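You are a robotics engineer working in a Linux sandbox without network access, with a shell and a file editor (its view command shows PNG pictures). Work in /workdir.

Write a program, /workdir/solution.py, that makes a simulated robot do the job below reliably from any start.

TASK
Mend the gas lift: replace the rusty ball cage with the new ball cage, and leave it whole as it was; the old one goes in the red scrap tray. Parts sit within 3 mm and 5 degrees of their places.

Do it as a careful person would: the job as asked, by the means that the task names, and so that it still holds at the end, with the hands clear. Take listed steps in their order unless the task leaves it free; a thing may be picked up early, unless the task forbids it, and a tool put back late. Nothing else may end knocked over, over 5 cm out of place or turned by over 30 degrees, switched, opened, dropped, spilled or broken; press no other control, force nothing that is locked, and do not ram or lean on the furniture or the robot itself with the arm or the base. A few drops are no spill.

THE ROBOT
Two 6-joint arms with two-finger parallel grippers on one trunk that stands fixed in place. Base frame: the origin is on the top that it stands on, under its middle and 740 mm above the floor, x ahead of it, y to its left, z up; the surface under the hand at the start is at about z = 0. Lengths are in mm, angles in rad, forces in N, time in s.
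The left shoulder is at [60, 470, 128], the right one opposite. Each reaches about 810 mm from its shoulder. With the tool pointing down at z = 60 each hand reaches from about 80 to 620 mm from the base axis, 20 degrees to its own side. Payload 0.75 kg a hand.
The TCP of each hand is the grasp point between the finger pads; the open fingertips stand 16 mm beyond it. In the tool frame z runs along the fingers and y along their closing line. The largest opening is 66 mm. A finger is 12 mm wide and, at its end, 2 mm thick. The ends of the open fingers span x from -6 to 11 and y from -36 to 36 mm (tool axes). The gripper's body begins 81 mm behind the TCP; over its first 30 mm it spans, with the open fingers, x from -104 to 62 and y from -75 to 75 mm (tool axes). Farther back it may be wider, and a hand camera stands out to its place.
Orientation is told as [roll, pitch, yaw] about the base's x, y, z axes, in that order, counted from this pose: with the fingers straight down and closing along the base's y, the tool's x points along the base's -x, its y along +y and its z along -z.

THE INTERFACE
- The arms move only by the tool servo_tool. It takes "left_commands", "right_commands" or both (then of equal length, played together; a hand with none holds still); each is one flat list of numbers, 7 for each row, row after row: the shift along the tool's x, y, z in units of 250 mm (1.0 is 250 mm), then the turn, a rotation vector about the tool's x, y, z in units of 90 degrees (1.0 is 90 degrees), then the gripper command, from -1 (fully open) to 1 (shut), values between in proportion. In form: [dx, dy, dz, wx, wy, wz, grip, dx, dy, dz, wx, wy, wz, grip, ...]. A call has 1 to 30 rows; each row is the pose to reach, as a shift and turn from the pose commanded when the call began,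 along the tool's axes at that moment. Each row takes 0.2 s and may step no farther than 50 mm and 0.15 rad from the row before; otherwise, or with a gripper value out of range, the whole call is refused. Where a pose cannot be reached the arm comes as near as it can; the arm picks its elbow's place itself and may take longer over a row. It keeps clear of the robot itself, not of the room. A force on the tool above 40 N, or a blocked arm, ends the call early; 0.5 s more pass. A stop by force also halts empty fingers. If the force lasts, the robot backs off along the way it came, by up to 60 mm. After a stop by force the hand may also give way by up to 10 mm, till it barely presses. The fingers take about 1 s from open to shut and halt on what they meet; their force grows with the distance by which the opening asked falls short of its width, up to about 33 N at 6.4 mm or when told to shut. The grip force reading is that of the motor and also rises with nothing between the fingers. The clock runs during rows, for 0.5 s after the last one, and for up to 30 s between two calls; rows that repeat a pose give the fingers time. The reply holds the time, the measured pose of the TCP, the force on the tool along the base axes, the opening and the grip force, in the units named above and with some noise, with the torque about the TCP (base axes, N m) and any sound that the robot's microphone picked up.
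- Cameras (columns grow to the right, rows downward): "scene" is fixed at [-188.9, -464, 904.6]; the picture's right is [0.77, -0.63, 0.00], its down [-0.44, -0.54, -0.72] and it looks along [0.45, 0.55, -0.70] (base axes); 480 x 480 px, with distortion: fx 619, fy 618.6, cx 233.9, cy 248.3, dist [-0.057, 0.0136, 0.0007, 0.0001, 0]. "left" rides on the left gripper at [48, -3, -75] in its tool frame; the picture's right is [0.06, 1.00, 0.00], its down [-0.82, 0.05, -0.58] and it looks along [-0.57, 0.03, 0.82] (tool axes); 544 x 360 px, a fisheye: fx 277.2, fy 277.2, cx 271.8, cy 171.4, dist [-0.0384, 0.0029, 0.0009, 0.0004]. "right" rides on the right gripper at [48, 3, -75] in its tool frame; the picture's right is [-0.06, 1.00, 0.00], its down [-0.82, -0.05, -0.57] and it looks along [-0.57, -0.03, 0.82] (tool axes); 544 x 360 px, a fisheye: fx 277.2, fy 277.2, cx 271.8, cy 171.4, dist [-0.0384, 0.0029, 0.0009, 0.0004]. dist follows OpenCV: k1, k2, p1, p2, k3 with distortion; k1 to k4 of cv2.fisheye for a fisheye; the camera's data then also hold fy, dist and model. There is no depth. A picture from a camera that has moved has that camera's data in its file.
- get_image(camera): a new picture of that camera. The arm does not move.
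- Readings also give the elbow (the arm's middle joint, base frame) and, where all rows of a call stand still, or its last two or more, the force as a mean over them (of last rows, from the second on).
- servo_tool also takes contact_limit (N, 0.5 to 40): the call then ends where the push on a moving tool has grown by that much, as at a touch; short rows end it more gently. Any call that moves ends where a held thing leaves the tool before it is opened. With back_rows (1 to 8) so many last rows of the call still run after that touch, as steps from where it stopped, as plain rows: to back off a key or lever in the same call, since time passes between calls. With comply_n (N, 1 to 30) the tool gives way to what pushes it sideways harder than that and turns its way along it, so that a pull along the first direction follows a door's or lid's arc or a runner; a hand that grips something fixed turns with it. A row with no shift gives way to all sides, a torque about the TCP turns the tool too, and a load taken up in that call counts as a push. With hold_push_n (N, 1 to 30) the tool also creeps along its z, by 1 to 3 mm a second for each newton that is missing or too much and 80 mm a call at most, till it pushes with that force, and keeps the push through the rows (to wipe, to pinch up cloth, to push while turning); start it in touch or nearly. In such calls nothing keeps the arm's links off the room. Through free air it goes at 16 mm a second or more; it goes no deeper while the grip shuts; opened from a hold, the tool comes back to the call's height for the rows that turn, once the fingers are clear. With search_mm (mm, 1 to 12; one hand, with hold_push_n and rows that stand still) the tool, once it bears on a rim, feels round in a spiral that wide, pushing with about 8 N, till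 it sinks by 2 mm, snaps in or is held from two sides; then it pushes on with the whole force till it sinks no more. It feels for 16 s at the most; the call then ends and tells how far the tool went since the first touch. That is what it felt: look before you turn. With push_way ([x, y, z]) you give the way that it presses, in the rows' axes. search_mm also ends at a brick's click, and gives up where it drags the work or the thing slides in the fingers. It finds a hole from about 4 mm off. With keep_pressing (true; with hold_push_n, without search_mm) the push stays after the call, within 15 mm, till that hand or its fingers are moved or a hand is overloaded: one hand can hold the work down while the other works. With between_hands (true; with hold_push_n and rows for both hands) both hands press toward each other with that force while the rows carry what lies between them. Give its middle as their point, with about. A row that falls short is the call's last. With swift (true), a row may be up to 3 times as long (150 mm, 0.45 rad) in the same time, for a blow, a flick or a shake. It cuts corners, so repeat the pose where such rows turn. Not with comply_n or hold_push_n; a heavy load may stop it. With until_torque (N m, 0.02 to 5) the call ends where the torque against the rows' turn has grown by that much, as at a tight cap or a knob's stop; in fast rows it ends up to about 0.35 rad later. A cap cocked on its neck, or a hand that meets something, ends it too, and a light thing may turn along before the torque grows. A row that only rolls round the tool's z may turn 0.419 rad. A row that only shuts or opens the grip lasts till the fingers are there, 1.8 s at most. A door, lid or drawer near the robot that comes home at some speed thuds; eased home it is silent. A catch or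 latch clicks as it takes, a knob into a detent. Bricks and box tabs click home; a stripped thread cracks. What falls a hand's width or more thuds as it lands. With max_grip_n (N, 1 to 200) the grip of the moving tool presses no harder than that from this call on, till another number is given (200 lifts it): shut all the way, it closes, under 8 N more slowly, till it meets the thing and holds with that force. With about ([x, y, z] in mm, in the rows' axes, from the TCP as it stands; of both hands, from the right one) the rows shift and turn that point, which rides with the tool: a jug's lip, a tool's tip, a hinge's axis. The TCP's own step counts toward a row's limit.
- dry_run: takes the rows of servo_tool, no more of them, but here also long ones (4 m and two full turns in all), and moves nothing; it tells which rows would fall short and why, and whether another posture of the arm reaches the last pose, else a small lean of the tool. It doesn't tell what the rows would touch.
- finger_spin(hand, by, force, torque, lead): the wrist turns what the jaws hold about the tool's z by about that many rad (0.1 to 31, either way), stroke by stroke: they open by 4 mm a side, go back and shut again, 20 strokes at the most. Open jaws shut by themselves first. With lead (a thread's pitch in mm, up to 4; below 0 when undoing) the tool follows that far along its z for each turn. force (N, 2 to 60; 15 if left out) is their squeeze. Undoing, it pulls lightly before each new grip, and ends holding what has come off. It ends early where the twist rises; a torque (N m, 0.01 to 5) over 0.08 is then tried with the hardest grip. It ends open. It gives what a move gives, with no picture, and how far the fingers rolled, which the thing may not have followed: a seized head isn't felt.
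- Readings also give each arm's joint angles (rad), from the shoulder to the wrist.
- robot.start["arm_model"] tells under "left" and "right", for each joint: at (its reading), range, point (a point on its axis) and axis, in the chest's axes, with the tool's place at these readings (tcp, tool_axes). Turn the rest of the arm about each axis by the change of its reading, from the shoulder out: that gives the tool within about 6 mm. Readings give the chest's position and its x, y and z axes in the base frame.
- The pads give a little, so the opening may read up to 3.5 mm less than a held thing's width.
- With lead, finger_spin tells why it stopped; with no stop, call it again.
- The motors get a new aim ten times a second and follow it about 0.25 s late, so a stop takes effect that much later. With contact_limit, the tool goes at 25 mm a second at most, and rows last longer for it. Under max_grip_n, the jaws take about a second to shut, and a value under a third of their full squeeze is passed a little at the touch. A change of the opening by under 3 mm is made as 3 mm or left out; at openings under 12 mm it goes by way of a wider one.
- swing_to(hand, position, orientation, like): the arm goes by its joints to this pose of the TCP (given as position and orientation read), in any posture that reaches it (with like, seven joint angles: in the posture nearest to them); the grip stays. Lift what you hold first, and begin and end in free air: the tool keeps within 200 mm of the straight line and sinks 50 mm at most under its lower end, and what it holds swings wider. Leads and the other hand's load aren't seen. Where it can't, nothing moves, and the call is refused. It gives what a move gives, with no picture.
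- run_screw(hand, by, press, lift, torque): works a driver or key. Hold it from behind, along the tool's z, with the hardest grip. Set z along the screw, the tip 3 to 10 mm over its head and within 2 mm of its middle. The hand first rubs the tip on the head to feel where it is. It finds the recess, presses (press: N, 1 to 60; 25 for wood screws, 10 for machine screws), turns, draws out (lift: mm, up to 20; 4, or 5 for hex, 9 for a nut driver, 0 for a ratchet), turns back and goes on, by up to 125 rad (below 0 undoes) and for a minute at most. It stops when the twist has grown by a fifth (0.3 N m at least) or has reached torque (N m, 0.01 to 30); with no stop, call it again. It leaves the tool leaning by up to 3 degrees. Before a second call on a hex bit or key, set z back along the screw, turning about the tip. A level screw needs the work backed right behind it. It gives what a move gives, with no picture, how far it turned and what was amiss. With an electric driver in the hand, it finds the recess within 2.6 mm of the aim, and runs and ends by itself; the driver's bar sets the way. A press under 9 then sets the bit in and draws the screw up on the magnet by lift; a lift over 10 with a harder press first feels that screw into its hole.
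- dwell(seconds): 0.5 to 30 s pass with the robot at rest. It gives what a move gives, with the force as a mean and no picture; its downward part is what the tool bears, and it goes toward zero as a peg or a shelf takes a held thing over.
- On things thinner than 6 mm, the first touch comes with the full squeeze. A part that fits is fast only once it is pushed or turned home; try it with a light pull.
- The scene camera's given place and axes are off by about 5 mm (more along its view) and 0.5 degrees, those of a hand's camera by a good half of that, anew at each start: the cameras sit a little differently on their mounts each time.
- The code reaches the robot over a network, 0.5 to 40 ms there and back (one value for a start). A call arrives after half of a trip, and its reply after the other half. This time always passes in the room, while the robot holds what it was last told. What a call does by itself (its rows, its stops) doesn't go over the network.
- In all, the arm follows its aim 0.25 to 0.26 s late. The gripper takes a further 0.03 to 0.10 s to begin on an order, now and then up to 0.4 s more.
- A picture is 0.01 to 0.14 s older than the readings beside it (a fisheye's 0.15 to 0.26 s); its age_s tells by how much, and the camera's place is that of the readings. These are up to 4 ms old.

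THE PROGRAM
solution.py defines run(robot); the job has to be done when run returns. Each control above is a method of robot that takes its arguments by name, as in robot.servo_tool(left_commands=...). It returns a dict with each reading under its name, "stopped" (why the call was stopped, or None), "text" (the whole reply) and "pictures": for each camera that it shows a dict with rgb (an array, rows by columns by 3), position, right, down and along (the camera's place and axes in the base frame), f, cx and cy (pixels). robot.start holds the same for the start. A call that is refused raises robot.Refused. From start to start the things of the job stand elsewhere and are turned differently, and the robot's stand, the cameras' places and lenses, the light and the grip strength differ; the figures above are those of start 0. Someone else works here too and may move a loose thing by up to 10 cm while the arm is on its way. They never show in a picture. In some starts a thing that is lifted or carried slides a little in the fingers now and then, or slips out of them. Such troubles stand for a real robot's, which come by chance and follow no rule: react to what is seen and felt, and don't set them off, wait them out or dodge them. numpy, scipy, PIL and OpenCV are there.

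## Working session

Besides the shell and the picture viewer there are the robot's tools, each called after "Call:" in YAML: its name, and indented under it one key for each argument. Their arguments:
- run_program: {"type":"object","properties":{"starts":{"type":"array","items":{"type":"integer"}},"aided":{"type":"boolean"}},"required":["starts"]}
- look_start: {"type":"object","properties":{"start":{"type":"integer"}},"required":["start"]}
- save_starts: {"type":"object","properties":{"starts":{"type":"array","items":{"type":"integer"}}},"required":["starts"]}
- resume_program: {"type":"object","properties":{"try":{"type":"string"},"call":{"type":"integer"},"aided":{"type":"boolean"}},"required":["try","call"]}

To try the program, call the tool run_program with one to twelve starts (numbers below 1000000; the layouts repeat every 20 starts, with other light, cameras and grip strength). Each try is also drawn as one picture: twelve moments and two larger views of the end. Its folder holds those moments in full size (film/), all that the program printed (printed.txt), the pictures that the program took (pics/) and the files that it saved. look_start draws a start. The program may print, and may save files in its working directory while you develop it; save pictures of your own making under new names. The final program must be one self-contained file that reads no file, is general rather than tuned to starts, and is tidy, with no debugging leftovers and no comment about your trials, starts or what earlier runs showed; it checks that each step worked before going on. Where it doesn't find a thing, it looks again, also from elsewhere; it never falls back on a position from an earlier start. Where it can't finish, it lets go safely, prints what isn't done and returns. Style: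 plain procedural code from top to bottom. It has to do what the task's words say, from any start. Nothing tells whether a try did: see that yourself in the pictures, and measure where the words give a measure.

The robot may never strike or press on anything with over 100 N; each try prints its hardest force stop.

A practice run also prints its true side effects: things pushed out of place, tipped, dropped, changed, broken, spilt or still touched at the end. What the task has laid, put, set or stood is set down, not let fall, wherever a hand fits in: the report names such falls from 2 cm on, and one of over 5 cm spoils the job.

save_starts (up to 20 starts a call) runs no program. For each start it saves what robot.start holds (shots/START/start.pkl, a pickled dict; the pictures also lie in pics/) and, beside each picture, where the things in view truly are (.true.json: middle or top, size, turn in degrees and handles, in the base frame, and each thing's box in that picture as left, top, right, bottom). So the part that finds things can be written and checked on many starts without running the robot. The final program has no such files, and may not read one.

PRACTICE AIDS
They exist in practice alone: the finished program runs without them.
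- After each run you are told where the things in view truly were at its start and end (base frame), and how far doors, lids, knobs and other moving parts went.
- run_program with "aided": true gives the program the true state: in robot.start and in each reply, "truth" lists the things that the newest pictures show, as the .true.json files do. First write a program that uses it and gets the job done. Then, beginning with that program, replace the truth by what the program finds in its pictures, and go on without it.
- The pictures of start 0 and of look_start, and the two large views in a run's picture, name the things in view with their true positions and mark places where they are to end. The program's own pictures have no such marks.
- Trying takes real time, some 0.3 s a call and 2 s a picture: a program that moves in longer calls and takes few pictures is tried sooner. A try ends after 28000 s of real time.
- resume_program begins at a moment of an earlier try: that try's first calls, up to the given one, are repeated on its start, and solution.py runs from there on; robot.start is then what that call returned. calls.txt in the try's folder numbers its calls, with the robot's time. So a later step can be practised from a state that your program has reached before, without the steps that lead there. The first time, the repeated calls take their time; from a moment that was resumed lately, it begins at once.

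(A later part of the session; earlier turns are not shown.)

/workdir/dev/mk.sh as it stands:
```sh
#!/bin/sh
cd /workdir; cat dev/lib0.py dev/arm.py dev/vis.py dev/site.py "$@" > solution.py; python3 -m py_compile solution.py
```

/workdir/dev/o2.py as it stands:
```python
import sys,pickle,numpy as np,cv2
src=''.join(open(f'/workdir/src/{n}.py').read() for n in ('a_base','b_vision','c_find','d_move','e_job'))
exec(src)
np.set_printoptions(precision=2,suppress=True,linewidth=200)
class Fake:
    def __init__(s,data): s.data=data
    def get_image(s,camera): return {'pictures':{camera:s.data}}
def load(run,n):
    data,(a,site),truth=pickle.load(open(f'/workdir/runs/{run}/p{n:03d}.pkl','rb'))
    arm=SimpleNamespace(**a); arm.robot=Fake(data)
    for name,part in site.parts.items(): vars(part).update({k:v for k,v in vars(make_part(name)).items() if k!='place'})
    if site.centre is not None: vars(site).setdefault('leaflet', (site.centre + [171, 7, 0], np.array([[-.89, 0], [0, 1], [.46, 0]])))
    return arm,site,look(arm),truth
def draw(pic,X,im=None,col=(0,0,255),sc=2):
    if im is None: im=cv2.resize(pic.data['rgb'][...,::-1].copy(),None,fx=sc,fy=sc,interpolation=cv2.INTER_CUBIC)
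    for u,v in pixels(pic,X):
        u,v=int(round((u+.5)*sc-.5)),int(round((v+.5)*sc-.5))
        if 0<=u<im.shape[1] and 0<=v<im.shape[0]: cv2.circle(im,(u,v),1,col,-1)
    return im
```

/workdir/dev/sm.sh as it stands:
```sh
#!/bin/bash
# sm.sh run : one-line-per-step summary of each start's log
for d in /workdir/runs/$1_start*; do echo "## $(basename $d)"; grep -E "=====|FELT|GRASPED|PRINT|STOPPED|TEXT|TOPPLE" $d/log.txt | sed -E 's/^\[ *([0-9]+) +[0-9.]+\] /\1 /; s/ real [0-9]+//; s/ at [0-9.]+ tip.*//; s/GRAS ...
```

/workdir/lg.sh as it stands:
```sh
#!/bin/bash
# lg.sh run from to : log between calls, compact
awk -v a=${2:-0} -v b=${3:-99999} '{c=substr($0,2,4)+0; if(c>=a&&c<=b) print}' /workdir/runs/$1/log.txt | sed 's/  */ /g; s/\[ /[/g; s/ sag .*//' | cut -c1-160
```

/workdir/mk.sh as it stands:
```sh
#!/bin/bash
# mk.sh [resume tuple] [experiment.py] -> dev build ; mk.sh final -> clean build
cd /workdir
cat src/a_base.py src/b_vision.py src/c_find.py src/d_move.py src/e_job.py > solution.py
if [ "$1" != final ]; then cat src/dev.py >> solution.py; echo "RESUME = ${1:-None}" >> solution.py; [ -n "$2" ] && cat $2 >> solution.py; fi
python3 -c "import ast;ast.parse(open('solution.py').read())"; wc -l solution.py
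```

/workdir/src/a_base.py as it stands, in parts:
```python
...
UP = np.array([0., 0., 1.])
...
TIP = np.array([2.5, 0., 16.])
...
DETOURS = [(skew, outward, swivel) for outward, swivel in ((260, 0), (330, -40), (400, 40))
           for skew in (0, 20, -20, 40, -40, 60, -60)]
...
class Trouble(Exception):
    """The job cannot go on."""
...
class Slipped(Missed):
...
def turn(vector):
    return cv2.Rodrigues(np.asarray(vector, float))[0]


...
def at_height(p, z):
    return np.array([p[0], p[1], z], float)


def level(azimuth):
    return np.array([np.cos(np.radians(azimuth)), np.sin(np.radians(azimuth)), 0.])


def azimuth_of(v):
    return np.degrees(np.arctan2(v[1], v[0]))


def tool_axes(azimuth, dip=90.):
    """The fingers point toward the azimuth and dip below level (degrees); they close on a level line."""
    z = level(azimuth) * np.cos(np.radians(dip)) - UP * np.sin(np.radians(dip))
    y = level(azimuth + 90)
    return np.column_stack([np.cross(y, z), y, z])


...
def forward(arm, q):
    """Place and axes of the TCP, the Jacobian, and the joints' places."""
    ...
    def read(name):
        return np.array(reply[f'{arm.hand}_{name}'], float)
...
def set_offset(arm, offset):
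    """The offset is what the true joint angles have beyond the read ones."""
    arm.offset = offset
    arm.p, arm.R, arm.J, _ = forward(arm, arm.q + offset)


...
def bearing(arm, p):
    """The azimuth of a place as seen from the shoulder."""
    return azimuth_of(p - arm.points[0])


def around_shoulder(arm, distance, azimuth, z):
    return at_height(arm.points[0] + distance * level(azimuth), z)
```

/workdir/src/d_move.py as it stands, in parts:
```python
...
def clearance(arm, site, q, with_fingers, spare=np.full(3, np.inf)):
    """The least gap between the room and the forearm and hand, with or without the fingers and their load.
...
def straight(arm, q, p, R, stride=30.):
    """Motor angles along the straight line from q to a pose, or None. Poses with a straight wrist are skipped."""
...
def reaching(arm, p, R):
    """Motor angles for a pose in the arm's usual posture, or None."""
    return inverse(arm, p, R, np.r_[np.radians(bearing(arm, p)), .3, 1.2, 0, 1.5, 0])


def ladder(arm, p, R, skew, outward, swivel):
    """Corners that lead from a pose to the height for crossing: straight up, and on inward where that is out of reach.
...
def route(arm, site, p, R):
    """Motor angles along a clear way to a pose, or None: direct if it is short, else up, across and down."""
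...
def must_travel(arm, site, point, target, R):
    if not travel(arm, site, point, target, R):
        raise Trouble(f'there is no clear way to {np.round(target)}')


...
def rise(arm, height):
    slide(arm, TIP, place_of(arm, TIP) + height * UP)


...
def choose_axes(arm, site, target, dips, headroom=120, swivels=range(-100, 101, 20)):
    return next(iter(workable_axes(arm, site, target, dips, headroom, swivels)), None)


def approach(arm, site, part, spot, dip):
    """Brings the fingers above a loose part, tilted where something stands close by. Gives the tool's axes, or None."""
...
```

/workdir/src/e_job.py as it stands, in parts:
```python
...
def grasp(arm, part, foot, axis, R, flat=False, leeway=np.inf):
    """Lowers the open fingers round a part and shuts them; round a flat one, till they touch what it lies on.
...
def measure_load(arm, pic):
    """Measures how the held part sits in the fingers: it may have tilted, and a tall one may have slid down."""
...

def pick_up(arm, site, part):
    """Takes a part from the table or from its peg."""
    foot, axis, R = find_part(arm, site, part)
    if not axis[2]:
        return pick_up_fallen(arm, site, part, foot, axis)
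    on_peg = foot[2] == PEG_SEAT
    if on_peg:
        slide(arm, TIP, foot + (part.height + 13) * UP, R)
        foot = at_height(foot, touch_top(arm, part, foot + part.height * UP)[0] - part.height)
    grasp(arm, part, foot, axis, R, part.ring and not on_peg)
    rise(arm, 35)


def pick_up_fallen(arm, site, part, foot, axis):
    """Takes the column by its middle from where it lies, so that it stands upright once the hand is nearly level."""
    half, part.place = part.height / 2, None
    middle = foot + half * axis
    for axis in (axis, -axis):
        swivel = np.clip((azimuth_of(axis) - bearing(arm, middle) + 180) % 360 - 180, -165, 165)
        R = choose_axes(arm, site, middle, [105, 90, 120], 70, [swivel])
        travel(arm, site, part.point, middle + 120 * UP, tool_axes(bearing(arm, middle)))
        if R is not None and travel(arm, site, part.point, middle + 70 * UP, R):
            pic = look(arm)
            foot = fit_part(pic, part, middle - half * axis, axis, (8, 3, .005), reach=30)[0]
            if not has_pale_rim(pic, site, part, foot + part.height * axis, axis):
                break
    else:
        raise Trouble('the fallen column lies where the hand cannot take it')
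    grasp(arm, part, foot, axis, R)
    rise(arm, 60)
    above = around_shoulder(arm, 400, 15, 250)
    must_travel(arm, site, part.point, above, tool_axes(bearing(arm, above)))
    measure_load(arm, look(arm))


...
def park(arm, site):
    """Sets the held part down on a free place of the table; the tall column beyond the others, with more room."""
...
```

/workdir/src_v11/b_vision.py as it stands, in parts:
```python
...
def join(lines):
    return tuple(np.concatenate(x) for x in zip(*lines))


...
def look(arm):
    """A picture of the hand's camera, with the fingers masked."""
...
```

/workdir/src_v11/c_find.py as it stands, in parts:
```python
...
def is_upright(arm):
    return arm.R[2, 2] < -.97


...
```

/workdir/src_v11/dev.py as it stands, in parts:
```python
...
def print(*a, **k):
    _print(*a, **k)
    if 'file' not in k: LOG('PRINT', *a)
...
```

```bash
cd /workdir && cat > dev/plate_test2.py <<'EOF'
exec(open('/workdir/dev/o2.py').read())
import copy
arm0,site0,pic0,_=load('051_start165',27)
LEAF=pickle.load(open('/workdir/dev/leaf.pkl','rb'))
LIFTS={9:(217,-87),5:(252,-122),2:(287,-87),0:(287,-157),6:(358,-157)}
def travel(arm,site,point,target,R):
    path=route(arm,site,target-R@point,R)
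    if path: arm.q=path[-1]; set_offset(arm,arm.offset)
    return bool(path)
TRIES=[0,0]
def set_down(arm,site,spot,R,colour):
    TRIES[0]+=R is None; TRIES[1]+=R is not None
    if TRIES[1]>6: raise Trouble('many')
    return R is not None and travel(arm,site,arm.held.foot,spot+110*UP,R)
for n in eval(sys.argv[1]):
  for r in eval(sys.argv[2]):
    out=[]
    for az in range(0,360,45):
        arm=copy.copy(arm0); site=copy.deepcopy(site0); arm.held=None; arm.width=37; set_offset(arm,np.zeros(6))
        lift=site.centre=at_height(LIFTS[n],0)
        lc,ly=LEAF[n]; site.leaflet=(lift+np.r_[lc[:2],0],np.column_stack([turn(ly*UP)@[-.89,0,.46],turn(ly*UP)@[0,1,0]]))
        arm.q=reaching(arm,around_shoulder(arm,435,58,280),tool_axes(58)); set_offset(arm,arm.offset)
        part=site.parts['rusty cage']; foot=part.place=lift+r*level(az)+(8 if r<65 else 0)*UP
        R=approach(arm,site,part,foot,90)
        if R is None: out.append('     none     '); continue
        part.place=None; arm.held=part; part.foot=TIP.copy(); part.axis=R.T@UP; arm.width=22
        TRIES[:]=0,0
        try: park(arm,site); ok=True
        except Trouble: ok=False
        a=azimuth_of(R[:,1])-90; dip=np.degrees(np.arctan2(-R[2,2],R[:,2]@level(a)))
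        out.append('%4.0f/%3.0f%s%2d,%d '%((a-bearing(arm,foot)+180)%360-180,dip,' ' if ok else '!',*TRIES))
    print(n,r,' '.join(out),flush=True)
EOF
(time python3 dev/plate_test2.py "[5]" "(40,62)") 2>&1 | tail -8 & (time python3 dev/plate_test2.py "[2]" "(40,62)") 2>&1 | tail -8; wait
```

```text
2 40      none           none        60/120! 0,7    60/120  0,1   100/120  0,1   140/120! 0,7  -140/120  0,1  -120/120  0,1 
2 62      none           none        40/120! 0,7    60/105  0,1   100/105  0,1   -20/ 60  0,1    20/ 60  0,1  -100/105  0,1 

real	1m5.505s
user	1m4.844s
sys	0m0.036s
5 40 -100/120  0,1   140/ 50  0,5    40/120! 0,7    40/120! 0,7   100/120  0,1   140/120! 0,7  -140/120  0,1  -100/120  0,1 
5 62  120/ 60  0,1   120/ 50  0,1    40/120! 0,7    60/105  0,1   100/105  0,1   -20/ 60  0,1    20/ 60  0,1   -80/105  0,1 

real	1m30.103s
user	1m29.746s
sys	0m0.040s
```

```bash
cd /workdir && cat > dev/plate_dbg.py <<'EOF'
exec(open('/workdir/dev/o2.py').read())
import copy
np.set_printoptions(precision=2,suppress=True,linewidth=200)
arm0,site0,pic0,_=load('051_start165',27)
LEAF=pickle.load(open('/workdir/dev/leaf.pkl','rb'))
LIFTS={9:(217,-87),5:(252,-122),2:(287,-87),0:(287,-157),6:(358,-157)}
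def travel(arm,site,point,target,R):
    path=route(arm,site,target-R@point,R)
    if path: arm.q=path[-1]; set_offset(arm,arm.offset)
    return bool(path)
for n,r,az in ((2,40,90),(5,40,135),(5,40,225)):
        arm=copy.copy(arm0); site=copy.deepcopy(site0); arm.held=None; arm.width=37; set_offset(arm,np.zeros(6))
        lift=site.centre=at_height(LIFTS[n],0)
        lc,ly=LEAF[n]; site.leaflet=(lift+np.r_[lc[:2],0],np.column_stack([turn(ly*UP)@[-.89,0,.46],turn(ly*UP)@[0,1,0]]))
        arm.q=reaching(arm,around_shoulder(arm,435,58,280),tool_axes(58)); set_offset(arm,arm.offset)
        part=site.parts['rusty cage']; foot=part.place=lift+r*level(az)+(8 if r<65 else 0)*UP
        R=approach(arm,site,part,foot,90)
        part.place=None; arm.held=part; part.foot=TIP.copy(); part.axis=R.T@UP; arm.width=22
        dip = np.degrees(np.arctan2(-part.axis[2], -part.axis[0]))
        sp=around_shoulder(arm,315,10,110); R=choose_axes(arm,site,at_height(sp,2),[dip]); p=sp-R@TIP
        print(n,r,az,'q',arm.q,'dip',dip,'target q',reaching(arm,p,R))
        for way in DETOURS[::3]:
            corners = ladder(arm, arm.p, arm.R, *way) + ladder(arm, p, R, *way)[::-1]
            path=[arm.q]; out=[]
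            for corner in corners+[(p,R)]:
                sideways = np.linalg.norm((corner[0] - forward(arm, path[-1] + arm.offset)[0])[:2]) > 6
                leg=straight(arm,path[-1],*corner)
                if leg is None: out.append(f'{corner[0].round()} NONE'); break
                path+=leg; out.append(f'{corner[0].round()} {min(clearance(arm, site, q, sideways) for q in leg):.0f}')
            print('  ',way,out)
EOF
python3 dev/plate_dbg.py
```

```text
2 40 90 q [ 1.25  0.77  1.04 -0.4   1.68 -0.84] dip 119.99999999999999 target q [0.08 0.28 1.65 0.13 1.72 0.24]
   (0, 260, 0) ['[282. -38. 172.] 21', '[ 227. -145.  292.] -7', '[ 380. -417.  232.] NONE']
   (40, 260, 0) ['[282. -38. 172.] 21', '[ 304. -136.  292.] -17', '[ 380. -417.  232.] NONE']
   (-60, 260, 0) ['[282. -38. 172.] 21', '[ 291. -309.  292.] NONE']
   (-20, 330, -40) ['[282. -38. 172.] 21', '[ 361. -413.  292.] NONE']
   (60, 330, -40) ['[282. -38. 172.] 21', '[ 373. -436.  292.] -25', '[ 380. -417.  232.] -8', '[ 380. -417.  123.] 59']
   (20, 400, 40) ['[282. -38. 172.] 21', '[279. -58. 292.] 5', '[ 409. -274.  292.] NONE']
   (-40, 400, 40) ['[282. -38. 172.] 21', '[263. -46. 292.] 13', '[ 404. -674.  292.] NONE']
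5 40 135 q [ 1.3   0.61  1.34 -0.27  1.65 -0.52] dip 119.99999999999999 target q [0.08 0.28 1.65 0.13 1.72 0.24]
   (0, 260, 0) ['[221. -84. 202.] 23', '[ 380. -417.  232.] -22', '[ 380. -417.  123.] 67']
   (40, 260, 0) ['[221. -84. 202.] 23', '[ 257. -198.  292.] -12', '[ 380. -417.  232.] NONE']
   (-60, 260, 0) ['[221. -84. 202.] 23', '[ 291. -309.  292.] NONE']
   (-20, 330, -40) ['[221. -84. 202.] 23', '[ 361. -413.  292.] -22', '[ 380. -417.  232.] 47', '[ 380. -417.  123.] 67']
   (60, 330, -40) ['[221. -84. 202.] 23', '[ 373. -436.  292.] -22', '[ 380. -417.  232.] 27', '[ 380. -417.  123.] 67']
   (20, 400, 40) ['[221. -84. 202.] 23', '[ 220. -104.  292.] 6', '[ 409. -274.  292.] NONE']
   (-40, 400, 40) ['[221. -84. 202.] 23', '[203. -93. 292.] 15', '[ 404. -674.  292.] NONE']
5 40 225 q [ 1.35 -0.    2.3  -0.73  0.66 -1.64] dip 119.99999999999999 target q [0.08 0.28 1.65 0.13 1.72 0.24]
   (0, 260, 0) ['[ 214. -154.  292.] 26', '[ 380. -417.  232.] NONE']
   (40, 260, 0) ['[ 214. -154.  292.] 26', '[ 380. -417.  232.] NONE']
   (-60, 260, 0) ['[ 214. -154.  292.] 26', '[ 291. -309.  292.] NONE']
   (-20, 330, -40) ['[ 214. -154.  292.] 26', '[ 361. -413.  292.] NONE']
   (60, 330, -40) ['[ 214. -154.  292.] 26', '[ 373. -436.  292.] NONE']
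   (20, 400, 40) ['[102. -72. 292.] -3', '[ 409. -274.  292.] NONE']
   (-40, 400, 40) ['[ 426. -308.  292.] NONE']
```

```bash
cd /workdir && python3 - <<'EOF'
s=open('dev/plate_test2.py').read()
s=s.replace("        TRIES[:]=0,0\n","        TRIES[:]=0,0\n        above=around_shoulder(arm,400,15,250); via=is_upright(arm) or travel(arm,site,TIP,above,tool_axes(15))\n").replace("' ' if ok else '!'","(' ' if ok else '!')+(' ' if via else 'v')")
open('dev/plate_test2.py','w').write(s)
EOF
(time python3 dev/plate_test2.py "[5,9]" "(40,62)") 2>&1 | tail -8 & (time python3 dev/plate_test2.py "[2,0,6]" "(40,62)") 2>&1 | tail -10; wait
```

```text
2 40      none           none        60/120   0,1    60/120   0,1   100/120   0,1   140/120!v 0,7  -140/120   0,1  -120/120   0,1 
2 62      none           none        40/120   0,1    60/105   0,1   100/105   0,1   -20/ 60   0,1    20/ 60   0,1  -100/105   0,1 
0 40  140/ 50   0,1       none        40/120   0,1    60/120   0,1   100/120   0,1   160/120!v 0,7  -140/120   0,1  -140/120   0,1 
0 62  -40/105   0,1   140/ 50   0,1    40/105   0,1    60/105   0,1   100/105   0,1     0/ 60   0,1    40/ 60   0,1       none     
6 40      none           none        60/120   0,1    60/120   0,1   120/120   0,1   160/120!v 0,7       none           none     
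6 62      none        60/120   0,1    40/105   0,1    80/105   0,1   100/105   0,1     0/ 60   0,1       none           none     

real	1m27.419s
user	1m26.983s
sys	0m0.024s
5 40 -100/120   0,1   140/ 50   0,1    40/120   0,1    40/120   0,1   100/120   0,1   140/120!v 0,7  -140/120   0,1  -100/120   0,1 
5 62  120/ 60   0,1   120/ 50   0,1    40/120   0,1    60/105   0,1   100/105   0,1   -20/ 60   0,1    20/ 60   0,1   -80/105   0,1 
9 40 -120/120   0,1   140/ 50   0,1    40/120   0,1    40/120!v 0,7   140/120!v 0,7   140/120!v 0,7  -140/120   0,1  -120/120   0,1 
9 62  120/ 60   0,1       none        40/120   0,1    40/105   0,1    80/105   0,1   -20/ 60   0,1    20/ 60   0,1  -100/105   0,1 

real	1m48.494s
user	1m47.867s
sys	0m0.040s
```

```bash
cd /workdir && ./lg.sh 051_start165 350 368 | grep -v nudge; python3 - <<'EOF'
s=open('/workdir/src/e_job.py').read()
s=s.replace('''    grasp(arm, part, foot, axis, R, part.ring and not on_peg)
    rise(arm, 35)
''','''    grasp(arm, part, foot, axis, R, part.ring and not on_peg)
    rise(arm, 35)
    if part.ring and not is_upright(arm):
        bring_out(arm, site)
''')
s=s.replace('''    rise(arm, 60)
    above = around_shoulder(arm, 400, 15, 250)
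    must_travel(arm, site, part.point, above, tool_axes(bearing(arm, above)))
    measure_load(arm, look(arm))
''','''    rise(arm, 60)
    bring_out(arm, site)
    measure_load(arm, look(arm))
''')
s=s.replace('''def pick_up(arm, site, part):
''','''def bring_out(arm, site):
    """Takes the held part out of an awkward place to the open side of the table, and points the fingers down."""
    above = around_shoulder(arm, 400, 15, 250)
    travel(arm, site, arm.held.point, above, tool_axes(bearing(arm, above)))


def pick_up(arm, site, part):
''')
open('/workdir/src/e_job.py','w').write(s)
EOF
```

```text
[350 368.1] slide [251.6 -111.7 223.5] miss [-0.7 -1.2 -0.0] F [-2.6 -5.8 -5.1]
[350 368.1] descend [250.9 -112.9 223.5] to [251.7 -111.5 218.0] () F [-2.6 -5.8 -5.1]
[353 370.2] descended False miss [-0.0 0.7 0.5]
[354 371.6] grip 0 -> 21.3 tip [251.9 -111.0 218.0] F [2.4 5.9 6.5]
[354 371.6] GRASPED rusty cage w 21.3 tip-foot [0.2 0.5 2.1]
[355 373.5] slide [251.9 -111.0 263.5] miss [-0.6 -0.0 0.7] F [-3.0 -7.0 -7.9]
[356 375.0] travel True [290.6 -101.1 280.0] miss [-0.9 -0.5 2.9] [0.1 -0.2 0.2]
[357 375.0] look p025 tip [289.7 -101.6 282.9] w 21.3 [('rusty', [290.0, -112.0, 285.0], 0)]
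[357 375.0] tray [256.1 110.6 4.0] 0.16
[358 377.4] travel True [398.9 -205.3 280.0] miss [-1.2 -0.7 3.4] [0.2 -0.2 0.1]
[359 377.4] look p026 tip [397.8 -206.0 283.4] w 21.1 [('rusty', [396.0, -216.0, 284.0], 1)]
[359 377.4] tray [261.6 108.1 4.0] 0.61
[360 377.4] STOPPED stopped in row 9 (right hand): the held thing left the tool; the commanded pose is now the measured one
[360 377.4] TEXT ['heard: thud']
[360 380.9] PRINT rusty cage: it slipped out of the fingers; trying again
[361 382.4] grip 37 -> 37.0 tip [271.0 -48.8 278.3] F [0.3 -0.1 0.1]
[362 385.4] travel True [271.3 -48.3 170.0] miss [0.5 0.3 6.0] [1.3 0.1 -0.0]
[363 385.4] look p027 tip [271.8 -48.0 176.0] w 37.0 
[363 385.4] fit_part rusty cage 0.52 [291.0 -124.7 0.2] d [0.8 -0.0 0.2] tilt [0.0 0.1]
[363 385.4] fit_part rusty cage 0.52 [139.6 12.6 -0.2] d [0.3 1.4 -0.2] tilt [-0.1 -0.0]
[363 385.4] fit_part rusty cage 0.45 [158.6 -2.6 -0.1] d [-1.5 1.1 -0.1] tilt [-0.1 -0.0]
[363 385.4] fit_part rusty cage 0.64 [147.8 59.3 0.1] d [-2.4 3.3 0.1] tilt [-0.1 -0.0]
[363 385.4] identify rusty cage [147.8 59.3 0.0] [0.0 0.0 1.0]
[364 387.6] grip 37 -> 37.0 tip [271.7 -48.1 175.5] F [4.4 7.6 4.8]
[365 393.5] travel True [147.8 59.3 35.3] miss [0.8 2.2 7.7] [1.0 -0.0 0.0]
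[366 393.5] look p028 tip [148.6 61.4 43.0] w 37.0 
[366 393.5] identify rusty cage None None
[367 399.0] travel True [177.4 -79.6 170.0] miss [-0.3 0.6 -1.7] [0.2 0.3 -0.0]
[368 399.0] look p029 tip [177.0 -79.0 168.3] w 37.0 
[368 399.0] fit_part rusty cage 0.80 [151.2 55.2 0.0] d [-2.0 0.9 0.0] tilt [0.0 0.0]
[368 399.0] identify rusty cage None None
```

```bash
cd /workdir && python3 - <<'EOF'
import pickle
exec(open('/workdir/dev/o2.py').read())
data,state,truth=pickle.load(open('/workdir/runs/051_start165/p027.pkl','rb'))
print({k:v.place for k,v in state[1].parts.items()}, [p.name for p in state[1].stack], state[0]['held'])
pickle.dump((state,27),open('/workdir/runs/051_start165/s_363.pkl','wb'))
EOF
sed -n 360,366p runs/051_start165/calls.txt | cut -c1-150; ./mk.sh "('051_start165',363,6,8)"
```

```text
{'cap': array([ 311.88, -469.67,    0.  ]), 'clip': array([ 298.74, -392.4 ,    0.  ]), 'brass washer': array([ 273.02, -337.44,    0.  ]), 'column': array([ 433.13, -271.66,    0.  ]), 'fibre washer': array([ 227.87, -283.6 ,    0.  ]), 'race': array([ 177.59, -248.63,    0.  ]), 'rusty cage': array([271.3 , -48.35,   0.  ]), 'new cage': None} [] None
360 380.9 s servo_tool
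361 382.4 s servo_tool
362 385.4 s servo_tool
363 385.4 s get_image
364 387.6 s servo_tool
365 393.5 s servo_tool
366 393.5 s get_image
1444 solution.py
```

Call:
resume_program:
  try: "051_start165"
  call: 363
  aided: true

```text
start 165: the program ran to its end; ended at 527 s after 122 calls; force stops 0; side effects: none; picture: runs/053_start165/film.png
truly, at the start (base frame, mm): new ball cage middle [132.0, 47.0, 22.0], turned -90.0 degrees; outer column middle [252.0, -122.0, 153.0], turned -90.0 degrees; column end cap middle [252.0, -122.0, 243.0], turned -90.0 degrees; red scrap tray top [238.0, 99.0, 4.0], turned -76.0 degrees; arm pad middle [307.0, 413.0, 37.0], turned -90.0 degrees; pad plate middle [385.0, 413.0, 21.0], turned -90.0 degrees; armrest leaflet middle [531.0, 568.0, 133.0], turned -90.0 degrees; armrest column middle [332.0, 799.0, 105.0], turned -90.0 degrees; height trigger middle [192.0, 773.0, 31.0], turned -90.0 degrees
truly, at the end (base frame, mm): rubber bumper middle [252.0, -122.0, 206.0], turned -89.0 degrees; bearing race middle [252.0, -122.0, 214.0], turned -89.0 degrees; new ball cage middle [252.0, -122.0, 219.0], turned -137.0 degrees; bearing race middle [177.0, -260.0, 2.0], turned -92.0 degrees; fibre washer middle [225.0, -295.0, 2.0], turned -71.0 degrees; outer column middle [428.0, -287.0, 80.0], turned -124.0 degrees; brass washer middle [268.0, -347.0, 2.0], turned -122.0 degrees; retaining clip middle [293.0, -401.0, 5.0], turned -136.0 degrees; column end cap middle [303.0, -476.0, 18.0], turned -153.0 degrees; rusty ball cage middle [240.0, 100.0, 7.0], turned -36.0 degrees; red scrap tray top [235.0, 93.0, 4.0], turned -76.0 degrees; arm pad middle [307.0, 413.0, 37.0], turned -90.0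 degrees; pad plate middle [385.0, 413.0, 21.0], turned -90.0 degrees; armrest leaflet middle [531.0, 568.0, 133.0], turned -90.0 degrees; scrap tray middle [235.0, 93.0, 14.0], turned -76.0 degrees; gas lift leaflet middle [516.0, 94.0, 133.0], turned -90.0 degrees
```

```bash
cd /workdir && ./lg.sh 053_start165 363 450 | grep -v "nudge\|fit_part"
```

```text
[363 385.4] ===== rusty cage scrap real 310
[364 386.4] grip 37 -> 37.0 tip [271.6 -48.2 175.6] F [4.8 8.1 5.6]
[365 387.7] travel True [271.3 -48.3 170.0] miss [-0.1 -0.5 7.9] [0.9 0.1 0.1]
[366 387.7] look p028 tip [271.2 -48.8 177.9] w 37.0 
[366 387.7] identify rusty cage [289.9 -123.6 8.0] [0.0 0.0 1.0]
[367 390.0] grip 37 -> 37.0 tip [270.9 -48.2 179.2] F [-4.8 -11.7 -5.0]
[369 400.0] travel True [289.9 -123.6 43.3] miss [2.7 0.6 5.3] [1.1 -0.2 -0.9]
[370 400.0] look p029 tip [292.6 -123.0 48.6] w 37.2 
[370 400.0] identify rusty cage [293.5 -123.6 8.0] [0.0 0.0 1.0]
[371 402.4] slide [293.5 -123.6 22.0] miss [2.3 -0.6 2.4] F [-0.5 -1.2 -1.0]
[371 402.4] descend [295.8 -124.2 24.4] to [293.5 -123.6 -6.0] () F [-0.5 -1.2 -1.0]
[380 408.9] descended True miss [2.6 -1.1 18.5]
[381 409.6] ease tip [296.4 -124.5 12.6] F [1.3 0.6 3.1]
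[382 410.9] grip 0 -> 21.1 tip [296.5 -124.8 12.1] F [-1.7 -0.7 5.3]
[382 410.9] GRASPED rusty cage w 21.1 tip-foot [3.0 -1.1 4.1]
[383 412.6] slide [296.5 -124.8 47.1] miss [-0.9 -0.7 -1.4] F [-1.2 -0.6 -1.4]
[384 418.2] travel True [446.5 -366.5 250.0] miss [2.5 -0.8 -5.0] [0.7 0.6 -0.1]
[385 421.9] travel True [290.6 -101.1 280.0] miss [-1.1 -2.6 5.7] [0.3 -0.5 -0.2]
[386 421.9] look p030 tip [289.5 -103.7 285.7] w 21.1 [('rusty', [287.0, -119.0, 283.0], 151)]
[386 421.9] tray [255.9 110.0 4.0] 0.18
[387 424.3] travel True [398.9 -205.3 280.0] miss [0.2 -0.7 -1.4] [0.4 0.5 -0.2]
[388 424.3] look p031 tip [399.1 -206.0 278.6] w 21.1 [('rusty', [393.0, -220.0, 277.0], 152)]
[388 424.3] tray [261.0 109.1 4.0] 0.52
[389 429.7] travel True [211.9 48.8 159.1] miss [-0.4 1.0 -0.9] [0.1 -0.7 0.1]
[390 429.7] look p032 tip [211.6 49.8 158.1] w 21.1 [('rusty', [212.0, 35.0, 154.0], 136)]
[390 429.7] tray [236.1 113.4 4.0] 0.63
[391 432.7] travel True [236.1 113.4 114.0] miss [-0.3 -0.2 13.3] [0.7 -0.4 0.1]
[392 432.7] look p033 tip [235.9 113.4 127.1] w 21.1 [('rusty', [240.0, 99.0, 124.0], 136)]
[392 432.7] load rusty cage [7.4 -0.2 19.5] [29.9 4.2]
[392 432.7] share_of 1.00 [234.7 108.6 4.0]
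[393 434.9] slide [236.1 113.4 18.0] miss [-0.6 1.3 1.4] F [2.3 8.8 2.1]
[393 434.9] descend [235.5 114.7 19.4] to [236.1 113.4 -12.0] () F [2.3 8.8 2.1]
[405 444.0] descended True miss [-0.5 0.4 15.1]
[406 444.7] ease tip [236.6 117.4 7.9] F [-1.2 -6.3 0.3]
[407 445.9] grip 37 -> 37.2 tip [236.1 117.5 6.5] F [2.2 7.5 1.6]
[408 447.6] slide [236.1 117.5 36.4] miss [-0.4 -1.5 -3.1] F [-0.8 -5.4 -2.7]
[409 449.5] slide [235.7 115.9 73.3] miss [0.5 -0.2 -4.2] F [1.2 3.2 -1.7]
[410 449.5] look p034 tip [236.2 115.7 69.1] w 37.2 
[410 449.5] share_of 0.80 [235.6 113.8 4.0]
[410 449.5] ===== new cage put_on real 368
[411 450.4] grip 37 -> 37.2 tip [236.1 115.8 69.5] F [1.5 3.3 -1.2]
[412 454.4] travel True [290.6 -101.1 280.0] miss [0.5 -0.3 -2.1] [-0.2 0.2 0.1]
[413 454.4] look p035 tip [291.1 -101.4 277.9] w 37.2 
[413 454.4] identify new cage [140.9 65.0 19.0] [0.0 0.0 1.0]
[414 457.8] grip 37 -> 37.2 tip [291.0 -101.8 277.4] F [3.7 6.8 5.9]
[415 462.6] travel True [140.9 65.0 54.3] miss [-2.1 1.6 3.0] [0.3 -0.3 0.3]
[416 462.6] look p036 tip [138.9 66.6 57.3] w 37.2 
[416 462.6] identify new cage [126.2 57.1 19.0] [0.0 0.0 1.0]
[417 464.2] grip 37 -> 37.2 tip [139.0 66.3 57.0] F [0.3 6.5 2.4]
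[418 466.7] travel True [126.2 57.1 54.3] miss [-1.1 -0.4 -4.3] [-0.2 -0.2 0.4]
[419 466.7] look p037 tip [125.1 56.6 50.0] w 37.2 
[419 466.7] identify new cage [127.0 56.2 19.0] [0.0 0.0 1.0]
[420 468.4] slide [127.0 56.2 37.3] miss [0.8 0.5 1.8] F [0.7 5.4 0.6]
[421 469.5] grip 14 -> 14.1 tip [127.9 56.7 39.0] F [-0.3 5.0 0.6]
[421 469.5] descend [127.9 56.7 39.0] to [127.0 56.2 15.3] (6.0,) F [-0.3 5.0 0.6]
[430 476.1] descended True miss [0.7 0.1 8.8]
[431 476.8] ease tip [127.7 56.5 24.1] F [0.6 3.0 1.2]
[432 478.1] grip 37 -> 37.2 tip [127.9 56.4 24.1] F [0.0 1.6 -0.4]
[432 478.1] FELT peg -0.2 at 24.1 tip
[432 478.1] descend [127.9 56.4 24.1] to [127.0 56.2 20.8] () F [0.0 1.6 -0.4]
[435 480.2] descended False miss [-0.3 0.2 0.3]
[436 481.5] grip 0 -> 21.3 tip [127.4 55.5 19.0] F [0.1 11.3 4.0]
[436 481.5] GRASPED new cage w 21.3 tip-foot [0.4 -0.7 0.2]
[437 483.3] slide [127.4 55.5 54.0] miss [0.5 -2.0 -2.1] F [0.2 -1.1 -3.0]
[438 488.1] travel True [251.7 -111.5 271.5] miss [-0.7 0.5 0.8] [0.6 0.0 0.2]
[439 488.1] look p038 tip [251.0 -111.1 272.4] w 21.3 [('new b', [252.0, -120.0, 275.0], 1)]
[439 488.1] fit_lift 0.78 moves tip by [0.0 0.0 -0.0] off [-0.9 0.7 -1.0 4.5 -0.2 2.0] [251.7 -111.6]
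[439 488.1] load new cage [0.8 0.3 16.1] [-2.0 -0.1]
[439 488.1] descend [251.6 -109.4 272.4] to [251.7 -111.6 209.0] (7,) F [3.0 7.1 5.9]
```

View /workdir/runs/053_start165/film.png

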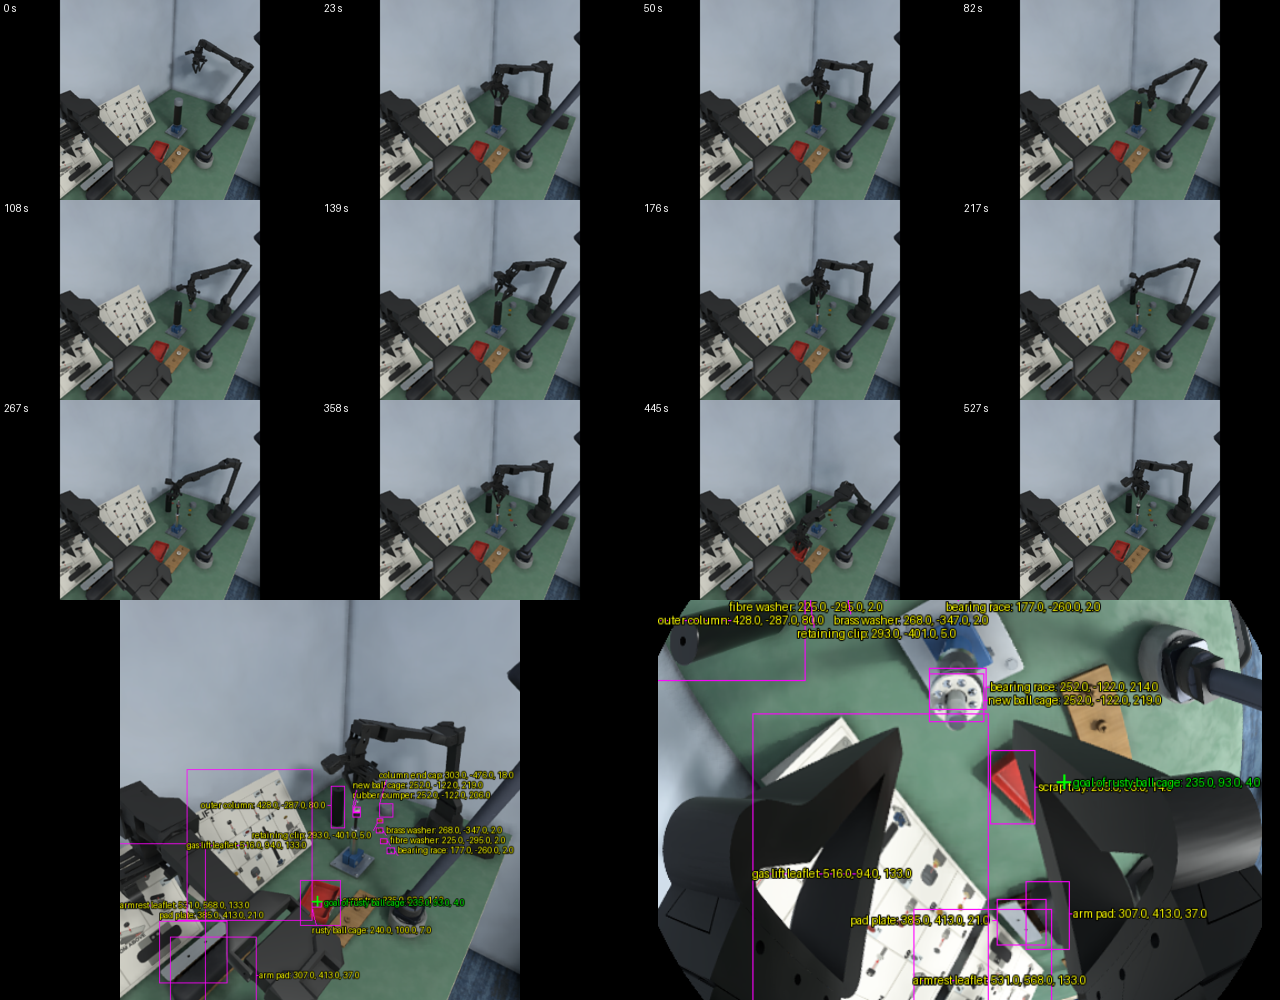

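```bash
cd /workdir && ./mk.sh "('051_start170',219,4,14)"; ./lg.sh 051_start170 150 222 | grep -v "nudge\|fit_part" | grep "=====\|PRINT\|FELT\|GRASP"
```

```text
1444 solution.py
[155 178.3] ===== fibre washer park real 215
[171 195.6] FELT fibre washer -3.7 at 225.8 tip [284.2 -154.1 226.1] ()
[172 197.6] PRINT fibre washer: it is not on the lift; trying again
[172 197.6] ===== column park real 232
[201 225.7] GRASPED column w 49.2 tip-foot [-4.8 -1.7 109.9]
```

```bash
cd /workdir && ./mk.sh "('051_start170',155,4,14)"
```

```text
1444 solution.py
```

Call:
resume_program:
  try: "051_start170"
  call: 155
  aided: true

```text
start 170: the program ran to its end; ended at 984 s after 721 calls; force stops 0; side effects: none; picture: runs/054_start170/film.png
truly, at the start (base frame, mm): new ball cage middle [167.0, 12.0, 22.0], turned -90.0 degrees; outer column middle [287.0, -157.0, 153.0], turned -90.0 degrees; column end cap middle [287.0, -157.0, 243.0], turned -90.0 degrees; red scrap tray top [304.0, 9.0, 4.0], turned -57.0 degrees; arm pad middle [342.0, 378.0, 37.0], turned -90.0 degrees; pad plate middle [420.0, 378.0, 21.0], turned -90.0 degrees; armrest leaflet middle [566.0, 533.0, 133.0], turned -90.0 degrees; armrest column middle [367.0, 764.0, 105.0], turned -90.0 degrees; height trigger middle [227.0, 738.0, 31.0], turned -90.0 degrees; post collar middle [292.0, 778.0, 24.0], turned -90.0 degrees
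truly, at the end (base frame, mm): new ball cage middle [287.0, -157.0, 219.0], turned -115.0 degrees; outer column middle [287.0, -157.0, 153.0], turned -87.0 degrees; column end cap middle [287.0, -157.0, 243.0], turned -88.0 degrees; rusty ball cage middle [306.0, 11.0, 7.0], turned -83.0 degrees; red scrap tray top [305.0, 10.0, 4.0], turned -57.0 degrees; arm pad middle [342.0, 378.0, 37.0], turned -90.0 degrees; pad plate middle [420.0, 378.0, 21.0], turned -90.0 degrees; armrest leaflet middle [566.0, 533.0, 133.0], turned -90.0 degrees; armrest column middle [367.0, 764.0, 105.0], turned -90.0 degrees; height trigger middle [227.0, 738.0, 31.0], turned -90.0 degrees; post collar middle [292.0, 778.0, 24.0], turned -90.0 degrees
fibre washer: it is not on the lift; trying again
fibre washer: it is not in sight and may still be inside the column; trying again
```

```bash
cd /workdir && dev/sm.sh 054 300; (python3 dev/geo3.py 0 1 2 3 4 5 6 7 8 9 > v/geo_a.txt 2>&1 &  python3 dev/geo3.py 10 11 12 13 14 15 16 17 18 19 > v/geo_b.txt 2>&1; wait); cat v/geo_a.txt v/geo_b.txt | sed 's/ on g[0-9]*//g' | cut -c1-420
```

```text
## 054_start170

155 fibre washer park | F -3.7 | fibre washer: it is not on the lift
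171 column park | G 49.2@106.9 | fibre washer: it is not in sight and may still be inside the column
240 column park | G 49.2@111.3 | G 22.9@1.2
334 race park | F -0.4 | G 24.4@0.3
368 rusty cage scrap | F -0.1 | G 22.2@2.2
413 new cage put_on | F 1.4 | G 22.2@1.2 | F -0.0
482 race put_on | G 24.4@1.3 | F 0.0
547 fibre washer put_on | G 22.6@1.3 | F -0.3
609 column put_on | G 49.2@106.1 | F -0.0
682 brass washer put_on | G 25.5@0.4 | F -0.1
739 clip put_on | G 20.0@0.2 | ['snap'] | F 0.4
800 cap put_on | G 52.5@11.6 | ['snap'] | F 0.1
0 [ 287. -157.] tray [ 26. 141.] cap@250/0g98 clip@250/18g104 bras@250/32g43 colu@420/10g119 pick colug105 colu@420/28g87 pick fibrg27 fibr@250/48(-60,90)g30 race@250/62(40,90)g34 vis 599745000175 rust@520/61(-60,75)g49 pick new g46 pick race(40,90)g34 pick fibr(-60,90)g45 pick colug80 pick brasg43 pick clipg102 pick capg98
1 [ 358. -157.] tray [  8. 138.] cap@250/0g98 clip@250/18g104 bras@250/32g47 colu@420/10g122 pick colug105 colu@420/-8g37 pick fibrg27 fibr@250/48g30 race@250/62g61 vis 369762070078 rust@545/56g42 pick new g43 pick raceg61 pick fibrg58 pick colug37 pick brasg47 pick clipg102 pick capg98
2 [287. -86.] tray [  0. 188.] cap@250/0g27 clip@250/18g33 bras@250/32g23 colu@420/10g51 pick colug51 colu@420/28g52 pick fibrg27 fibr@250/48g27 race@250/62g23 vis 08x011000015 rust@616/68(-20,75)g40 pick new g45 pick raceg38 pick fibrg36 pick colug56 pick brasg23 pick clipg33 pick capg27
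3 [ 287. -157.] tray [-23. 230.] cap@250/0g98 clip@250/18g104 bras@250/32g43 colu@420/10g119 pick colug105 colu@420/28g87 pick fibrg27 fibr@250/48(-60,90)g30 race@250/62(40,90)g34 vis 398103000517 rust@580/69(0,75)g85 pick new g52 pick race(40,90)g34 pick fibr(-60,90)g45 pick colug80 pick brasg43 pick clipg102 pick capg98
4 [287. -86.] tray [  9. 185.] cap@250/0g27 clip@250/18g33 bras@250/32g23 colu@420/10g51 pick colug51 colu@420/28g52 pick fibrg27 fibr@250/48g27 race@250/62g23 vis 07x011000115 rust@616/67(-20,75)g33 pick new g39 pick raceg38 pick fibrg36 pick colug56 pick brasg23 pick clipg33 pick capg27
5 [ 252. -122.] tray [-14. 221.] cap@250/0g63 clip@250/18g69 bras@250/32g59 colu@420/10g82 pick colug87 colu@420/28g88 pick fibrg22 fibr@250/48(-20,90)g22 race@250/62g23 vis 398306400207 rust@596/73(0,75)g61 pick new (20,90)g30 pick raceg23 pick fibr(-20,90)g39 pick colug92 pick brasg56 pick clipg69 pick capg63
6 [ 358. -157.] tray [ -6. 221.] cap@250/0g98 clip@250/18g104 bras@250/32g47 colu@420/10g122 pick colug105 colu@420/-8g37 pick fibrg27 fibr@250/48g30 race@250/62g61 vis 359180020049 rust@609/61(0,75)g76 pick new g76 pick raceg61 pick fibrg58 pick colug37 pick brasg47 pick clipg102 pick capg98
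7 [ 358. -157.] tray [-13. 224.] cap@250/0g98 clip@250/18g104 bras@250/32g47 colu@420/10g122 pick colug105 colu@420/-8g37 pick fibrg27 fibr@250/48g30 race@250/62g61 vis 259170000149 rust@608/62(0,75)g79 pick new g83 pick raceg61 pick fibrg58 pick colug37 pick brasg47 pick clipg102 pick capg98
8 [ 252. -122.] tray [ -9. 211.] cap@250/0g63 clip@250/18g69 bras@250/32g59 colu@420/10g82 pick colug87 colu@420/28g88 pick fibrg22 fibr@250/48(-20,90)g22 race@250/62g23 vis 398207300207 rust@588/72(-20,75)g69 pick new (20,90)g30 pick raceg23 pick fibr(-20,90)g39 pick colug92 pick brasg56 pick clipg69 pick capg63
9 [216. -86.] tray [ -8. 199.] cap@250/0g27 clip@250/18g32 bras@250/32g23 colu@420/10g45 pick colug50 colu@420/28g52 pick fibr(-100,90)g19 fibr@250/48g26 race@250/62g23 vis 39x509700107 rust@602/76(-40,75)g51 pick new (-40,90)g27 pick raceg15 pick fibrg46 pick colug56 pick brasg19 pick clipg31 pick capg27
10 [ 287. -157.] tray [ 17. 166.] cap@250/0g98 clip@250/18g104 bras@250/32g43 colu@420/10g119 pick colug105 colu@420/28g87 pick fibrg27 fibr@250/48(-60,90)g30 race@250/62(40,90)g34 vis 499543000266 rust@538/63g52 pick new g40 pick race(40,90)g34 pick fibr(-60,90)g45 pick colug80 pick brasg43 pick clipg102 pick capg98
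11 [216. -86.] tray [  5. 155.] cap@250/0g27 clip@250/18g32 bras@250/32g23 colu@420/10g45 pick colug50 colu@420/28g52 pick fibr(-100,90)g19 fibr@250/48g26 race@250/62g23 vis 69x208500306 rust@563/73(-80,75)g53 pick new (-40,90)g27 pick raceg15 pick fibrg46 pick colug56 pick brasg19 pick clipg31 pick capg27
12 [ 287. -157.] tray [ 16. 191.] cap@250/0g98 clip@250/18g104 bras@250/32g43 colu@420/10g119 pick colug105 colu@420/28g87 pick fibrg27 fibr@250/48(-60,90)g30 race@250/62(40,90)g34 vis 299442000356 rust@560/64g36 pick new g42 pick race(40,90)g34 pick fibr(-60,90)g45 pick colug80 pick brasg43 pick clipg102 pick capg98
13 [ 287. -157.] tray [ 15. 232.] cap@250/0g98 clip@250/18g104 bras@250/32g43 colu@420/10g119 pick colug105 colu@420/28g87 pick fibrg27 fibr@250/48(-60,90)g30 race@250/62(40,90)g34 vis 188021000236 rust@597/66(0,75)g61 pick new g52 pick race(40,90)g34 pick fibr(-60,90)g45 pick colug80 pick brasg43 pick clipg102 pick capg98
14 [ 287. -157.] tray [ 29. 221.] cap@250/0g98 clip@250/18g104 bras@250/32g43 colu@420/10g119 pick colug105 colu@420/28g87 pick fibrg27 fibr@250/48(-60,90)g30 race@250/62(40,90)g34 vis 189151000156 rust@592/64(-20,75)g63 pick new g48 pick race(40,90)g34 pick fibr(-60,90)g45 pick colug80 pick brasg43 pick clipg102 pick capg98
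15 [287. -86.] tray [ 23. 205.] cap@250/0g27 clip@250/18g33 bras@250/32g23 colu@420/10g51 pick colug51 colu@420/28g52 pick fibrg27 fibr@250/48g27 race@250/62g23 vis 05x010000016 rust@640/67(-40,60)g62 pick new g63 pick raceg38 pick fibrg36 pick colug56 pick brasg23 pick clipg33 pick capg27
16 [ 358. -157.] tray [ 36. 154.] cap@250/0g98 clip@250/18g104 bras@250/32g47 colu@420/10g122 pick colug105 colu@420/-8g37 pick fibrg27 fibr@250/48g30 race@250/62g61 vis 359570080096 rust@574/54(-60,75)g65 pick new g55 pick raceg61 pick fibrg58 pick colug37 pick brasg47 pick clipg102 pick capg98
17 [287. -86.] tray [  1. 203.] cap@250/0g27 clip@250/18g33 bras@250/32g23 colu@420/10g51 pick colug51 colu@420/28g52 pick fibrg27 fibr@250/48g27 race@250/62g23 vis 07x001000106 rust@630/69(-40,60)g78 pick new g63 pick raceg38 pick fibrg36 pick colug56 pick brasg23 pick clipg33 pick capg27
18 [287. -86.] tray [ 16. 143.] cap@250/0g27 clip@250/18g33 bras@250/32g23 colu@420/10g51 pick colug51 colu@420/28g52 pick fibrg27 fibr@250/48g27 race@250/62g23 vis 19x221000155 rust@581/65(-60,75)g40 pick new g39 pick raceg38 pick fibrg36 pick colug56 pick brasg23 pick clipg33 pick capg27
19 [287. -86.] tray [  8. 143.] cap@250/0g27 clip@250/18g33 bras@250/32g23 colu@420/10g51 pick colug51 colu@420/28g52 pick fibrg27 fibr@250/48g27 race@250/62g23 vis 19x121000145 rust@577/66(-60,75)g50 pick new g45 pick raceg38 pick fibrg36 pick colug56 pick brasg23 pick clipg33 pick capg27
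```

```bash
cd /workdir && cp -r src src_v12 && ./mk.sh && awk 'length>120{print FILENAME": "FNR}' src/[a-e]_*.py
```

```text
1444 solution.py
```

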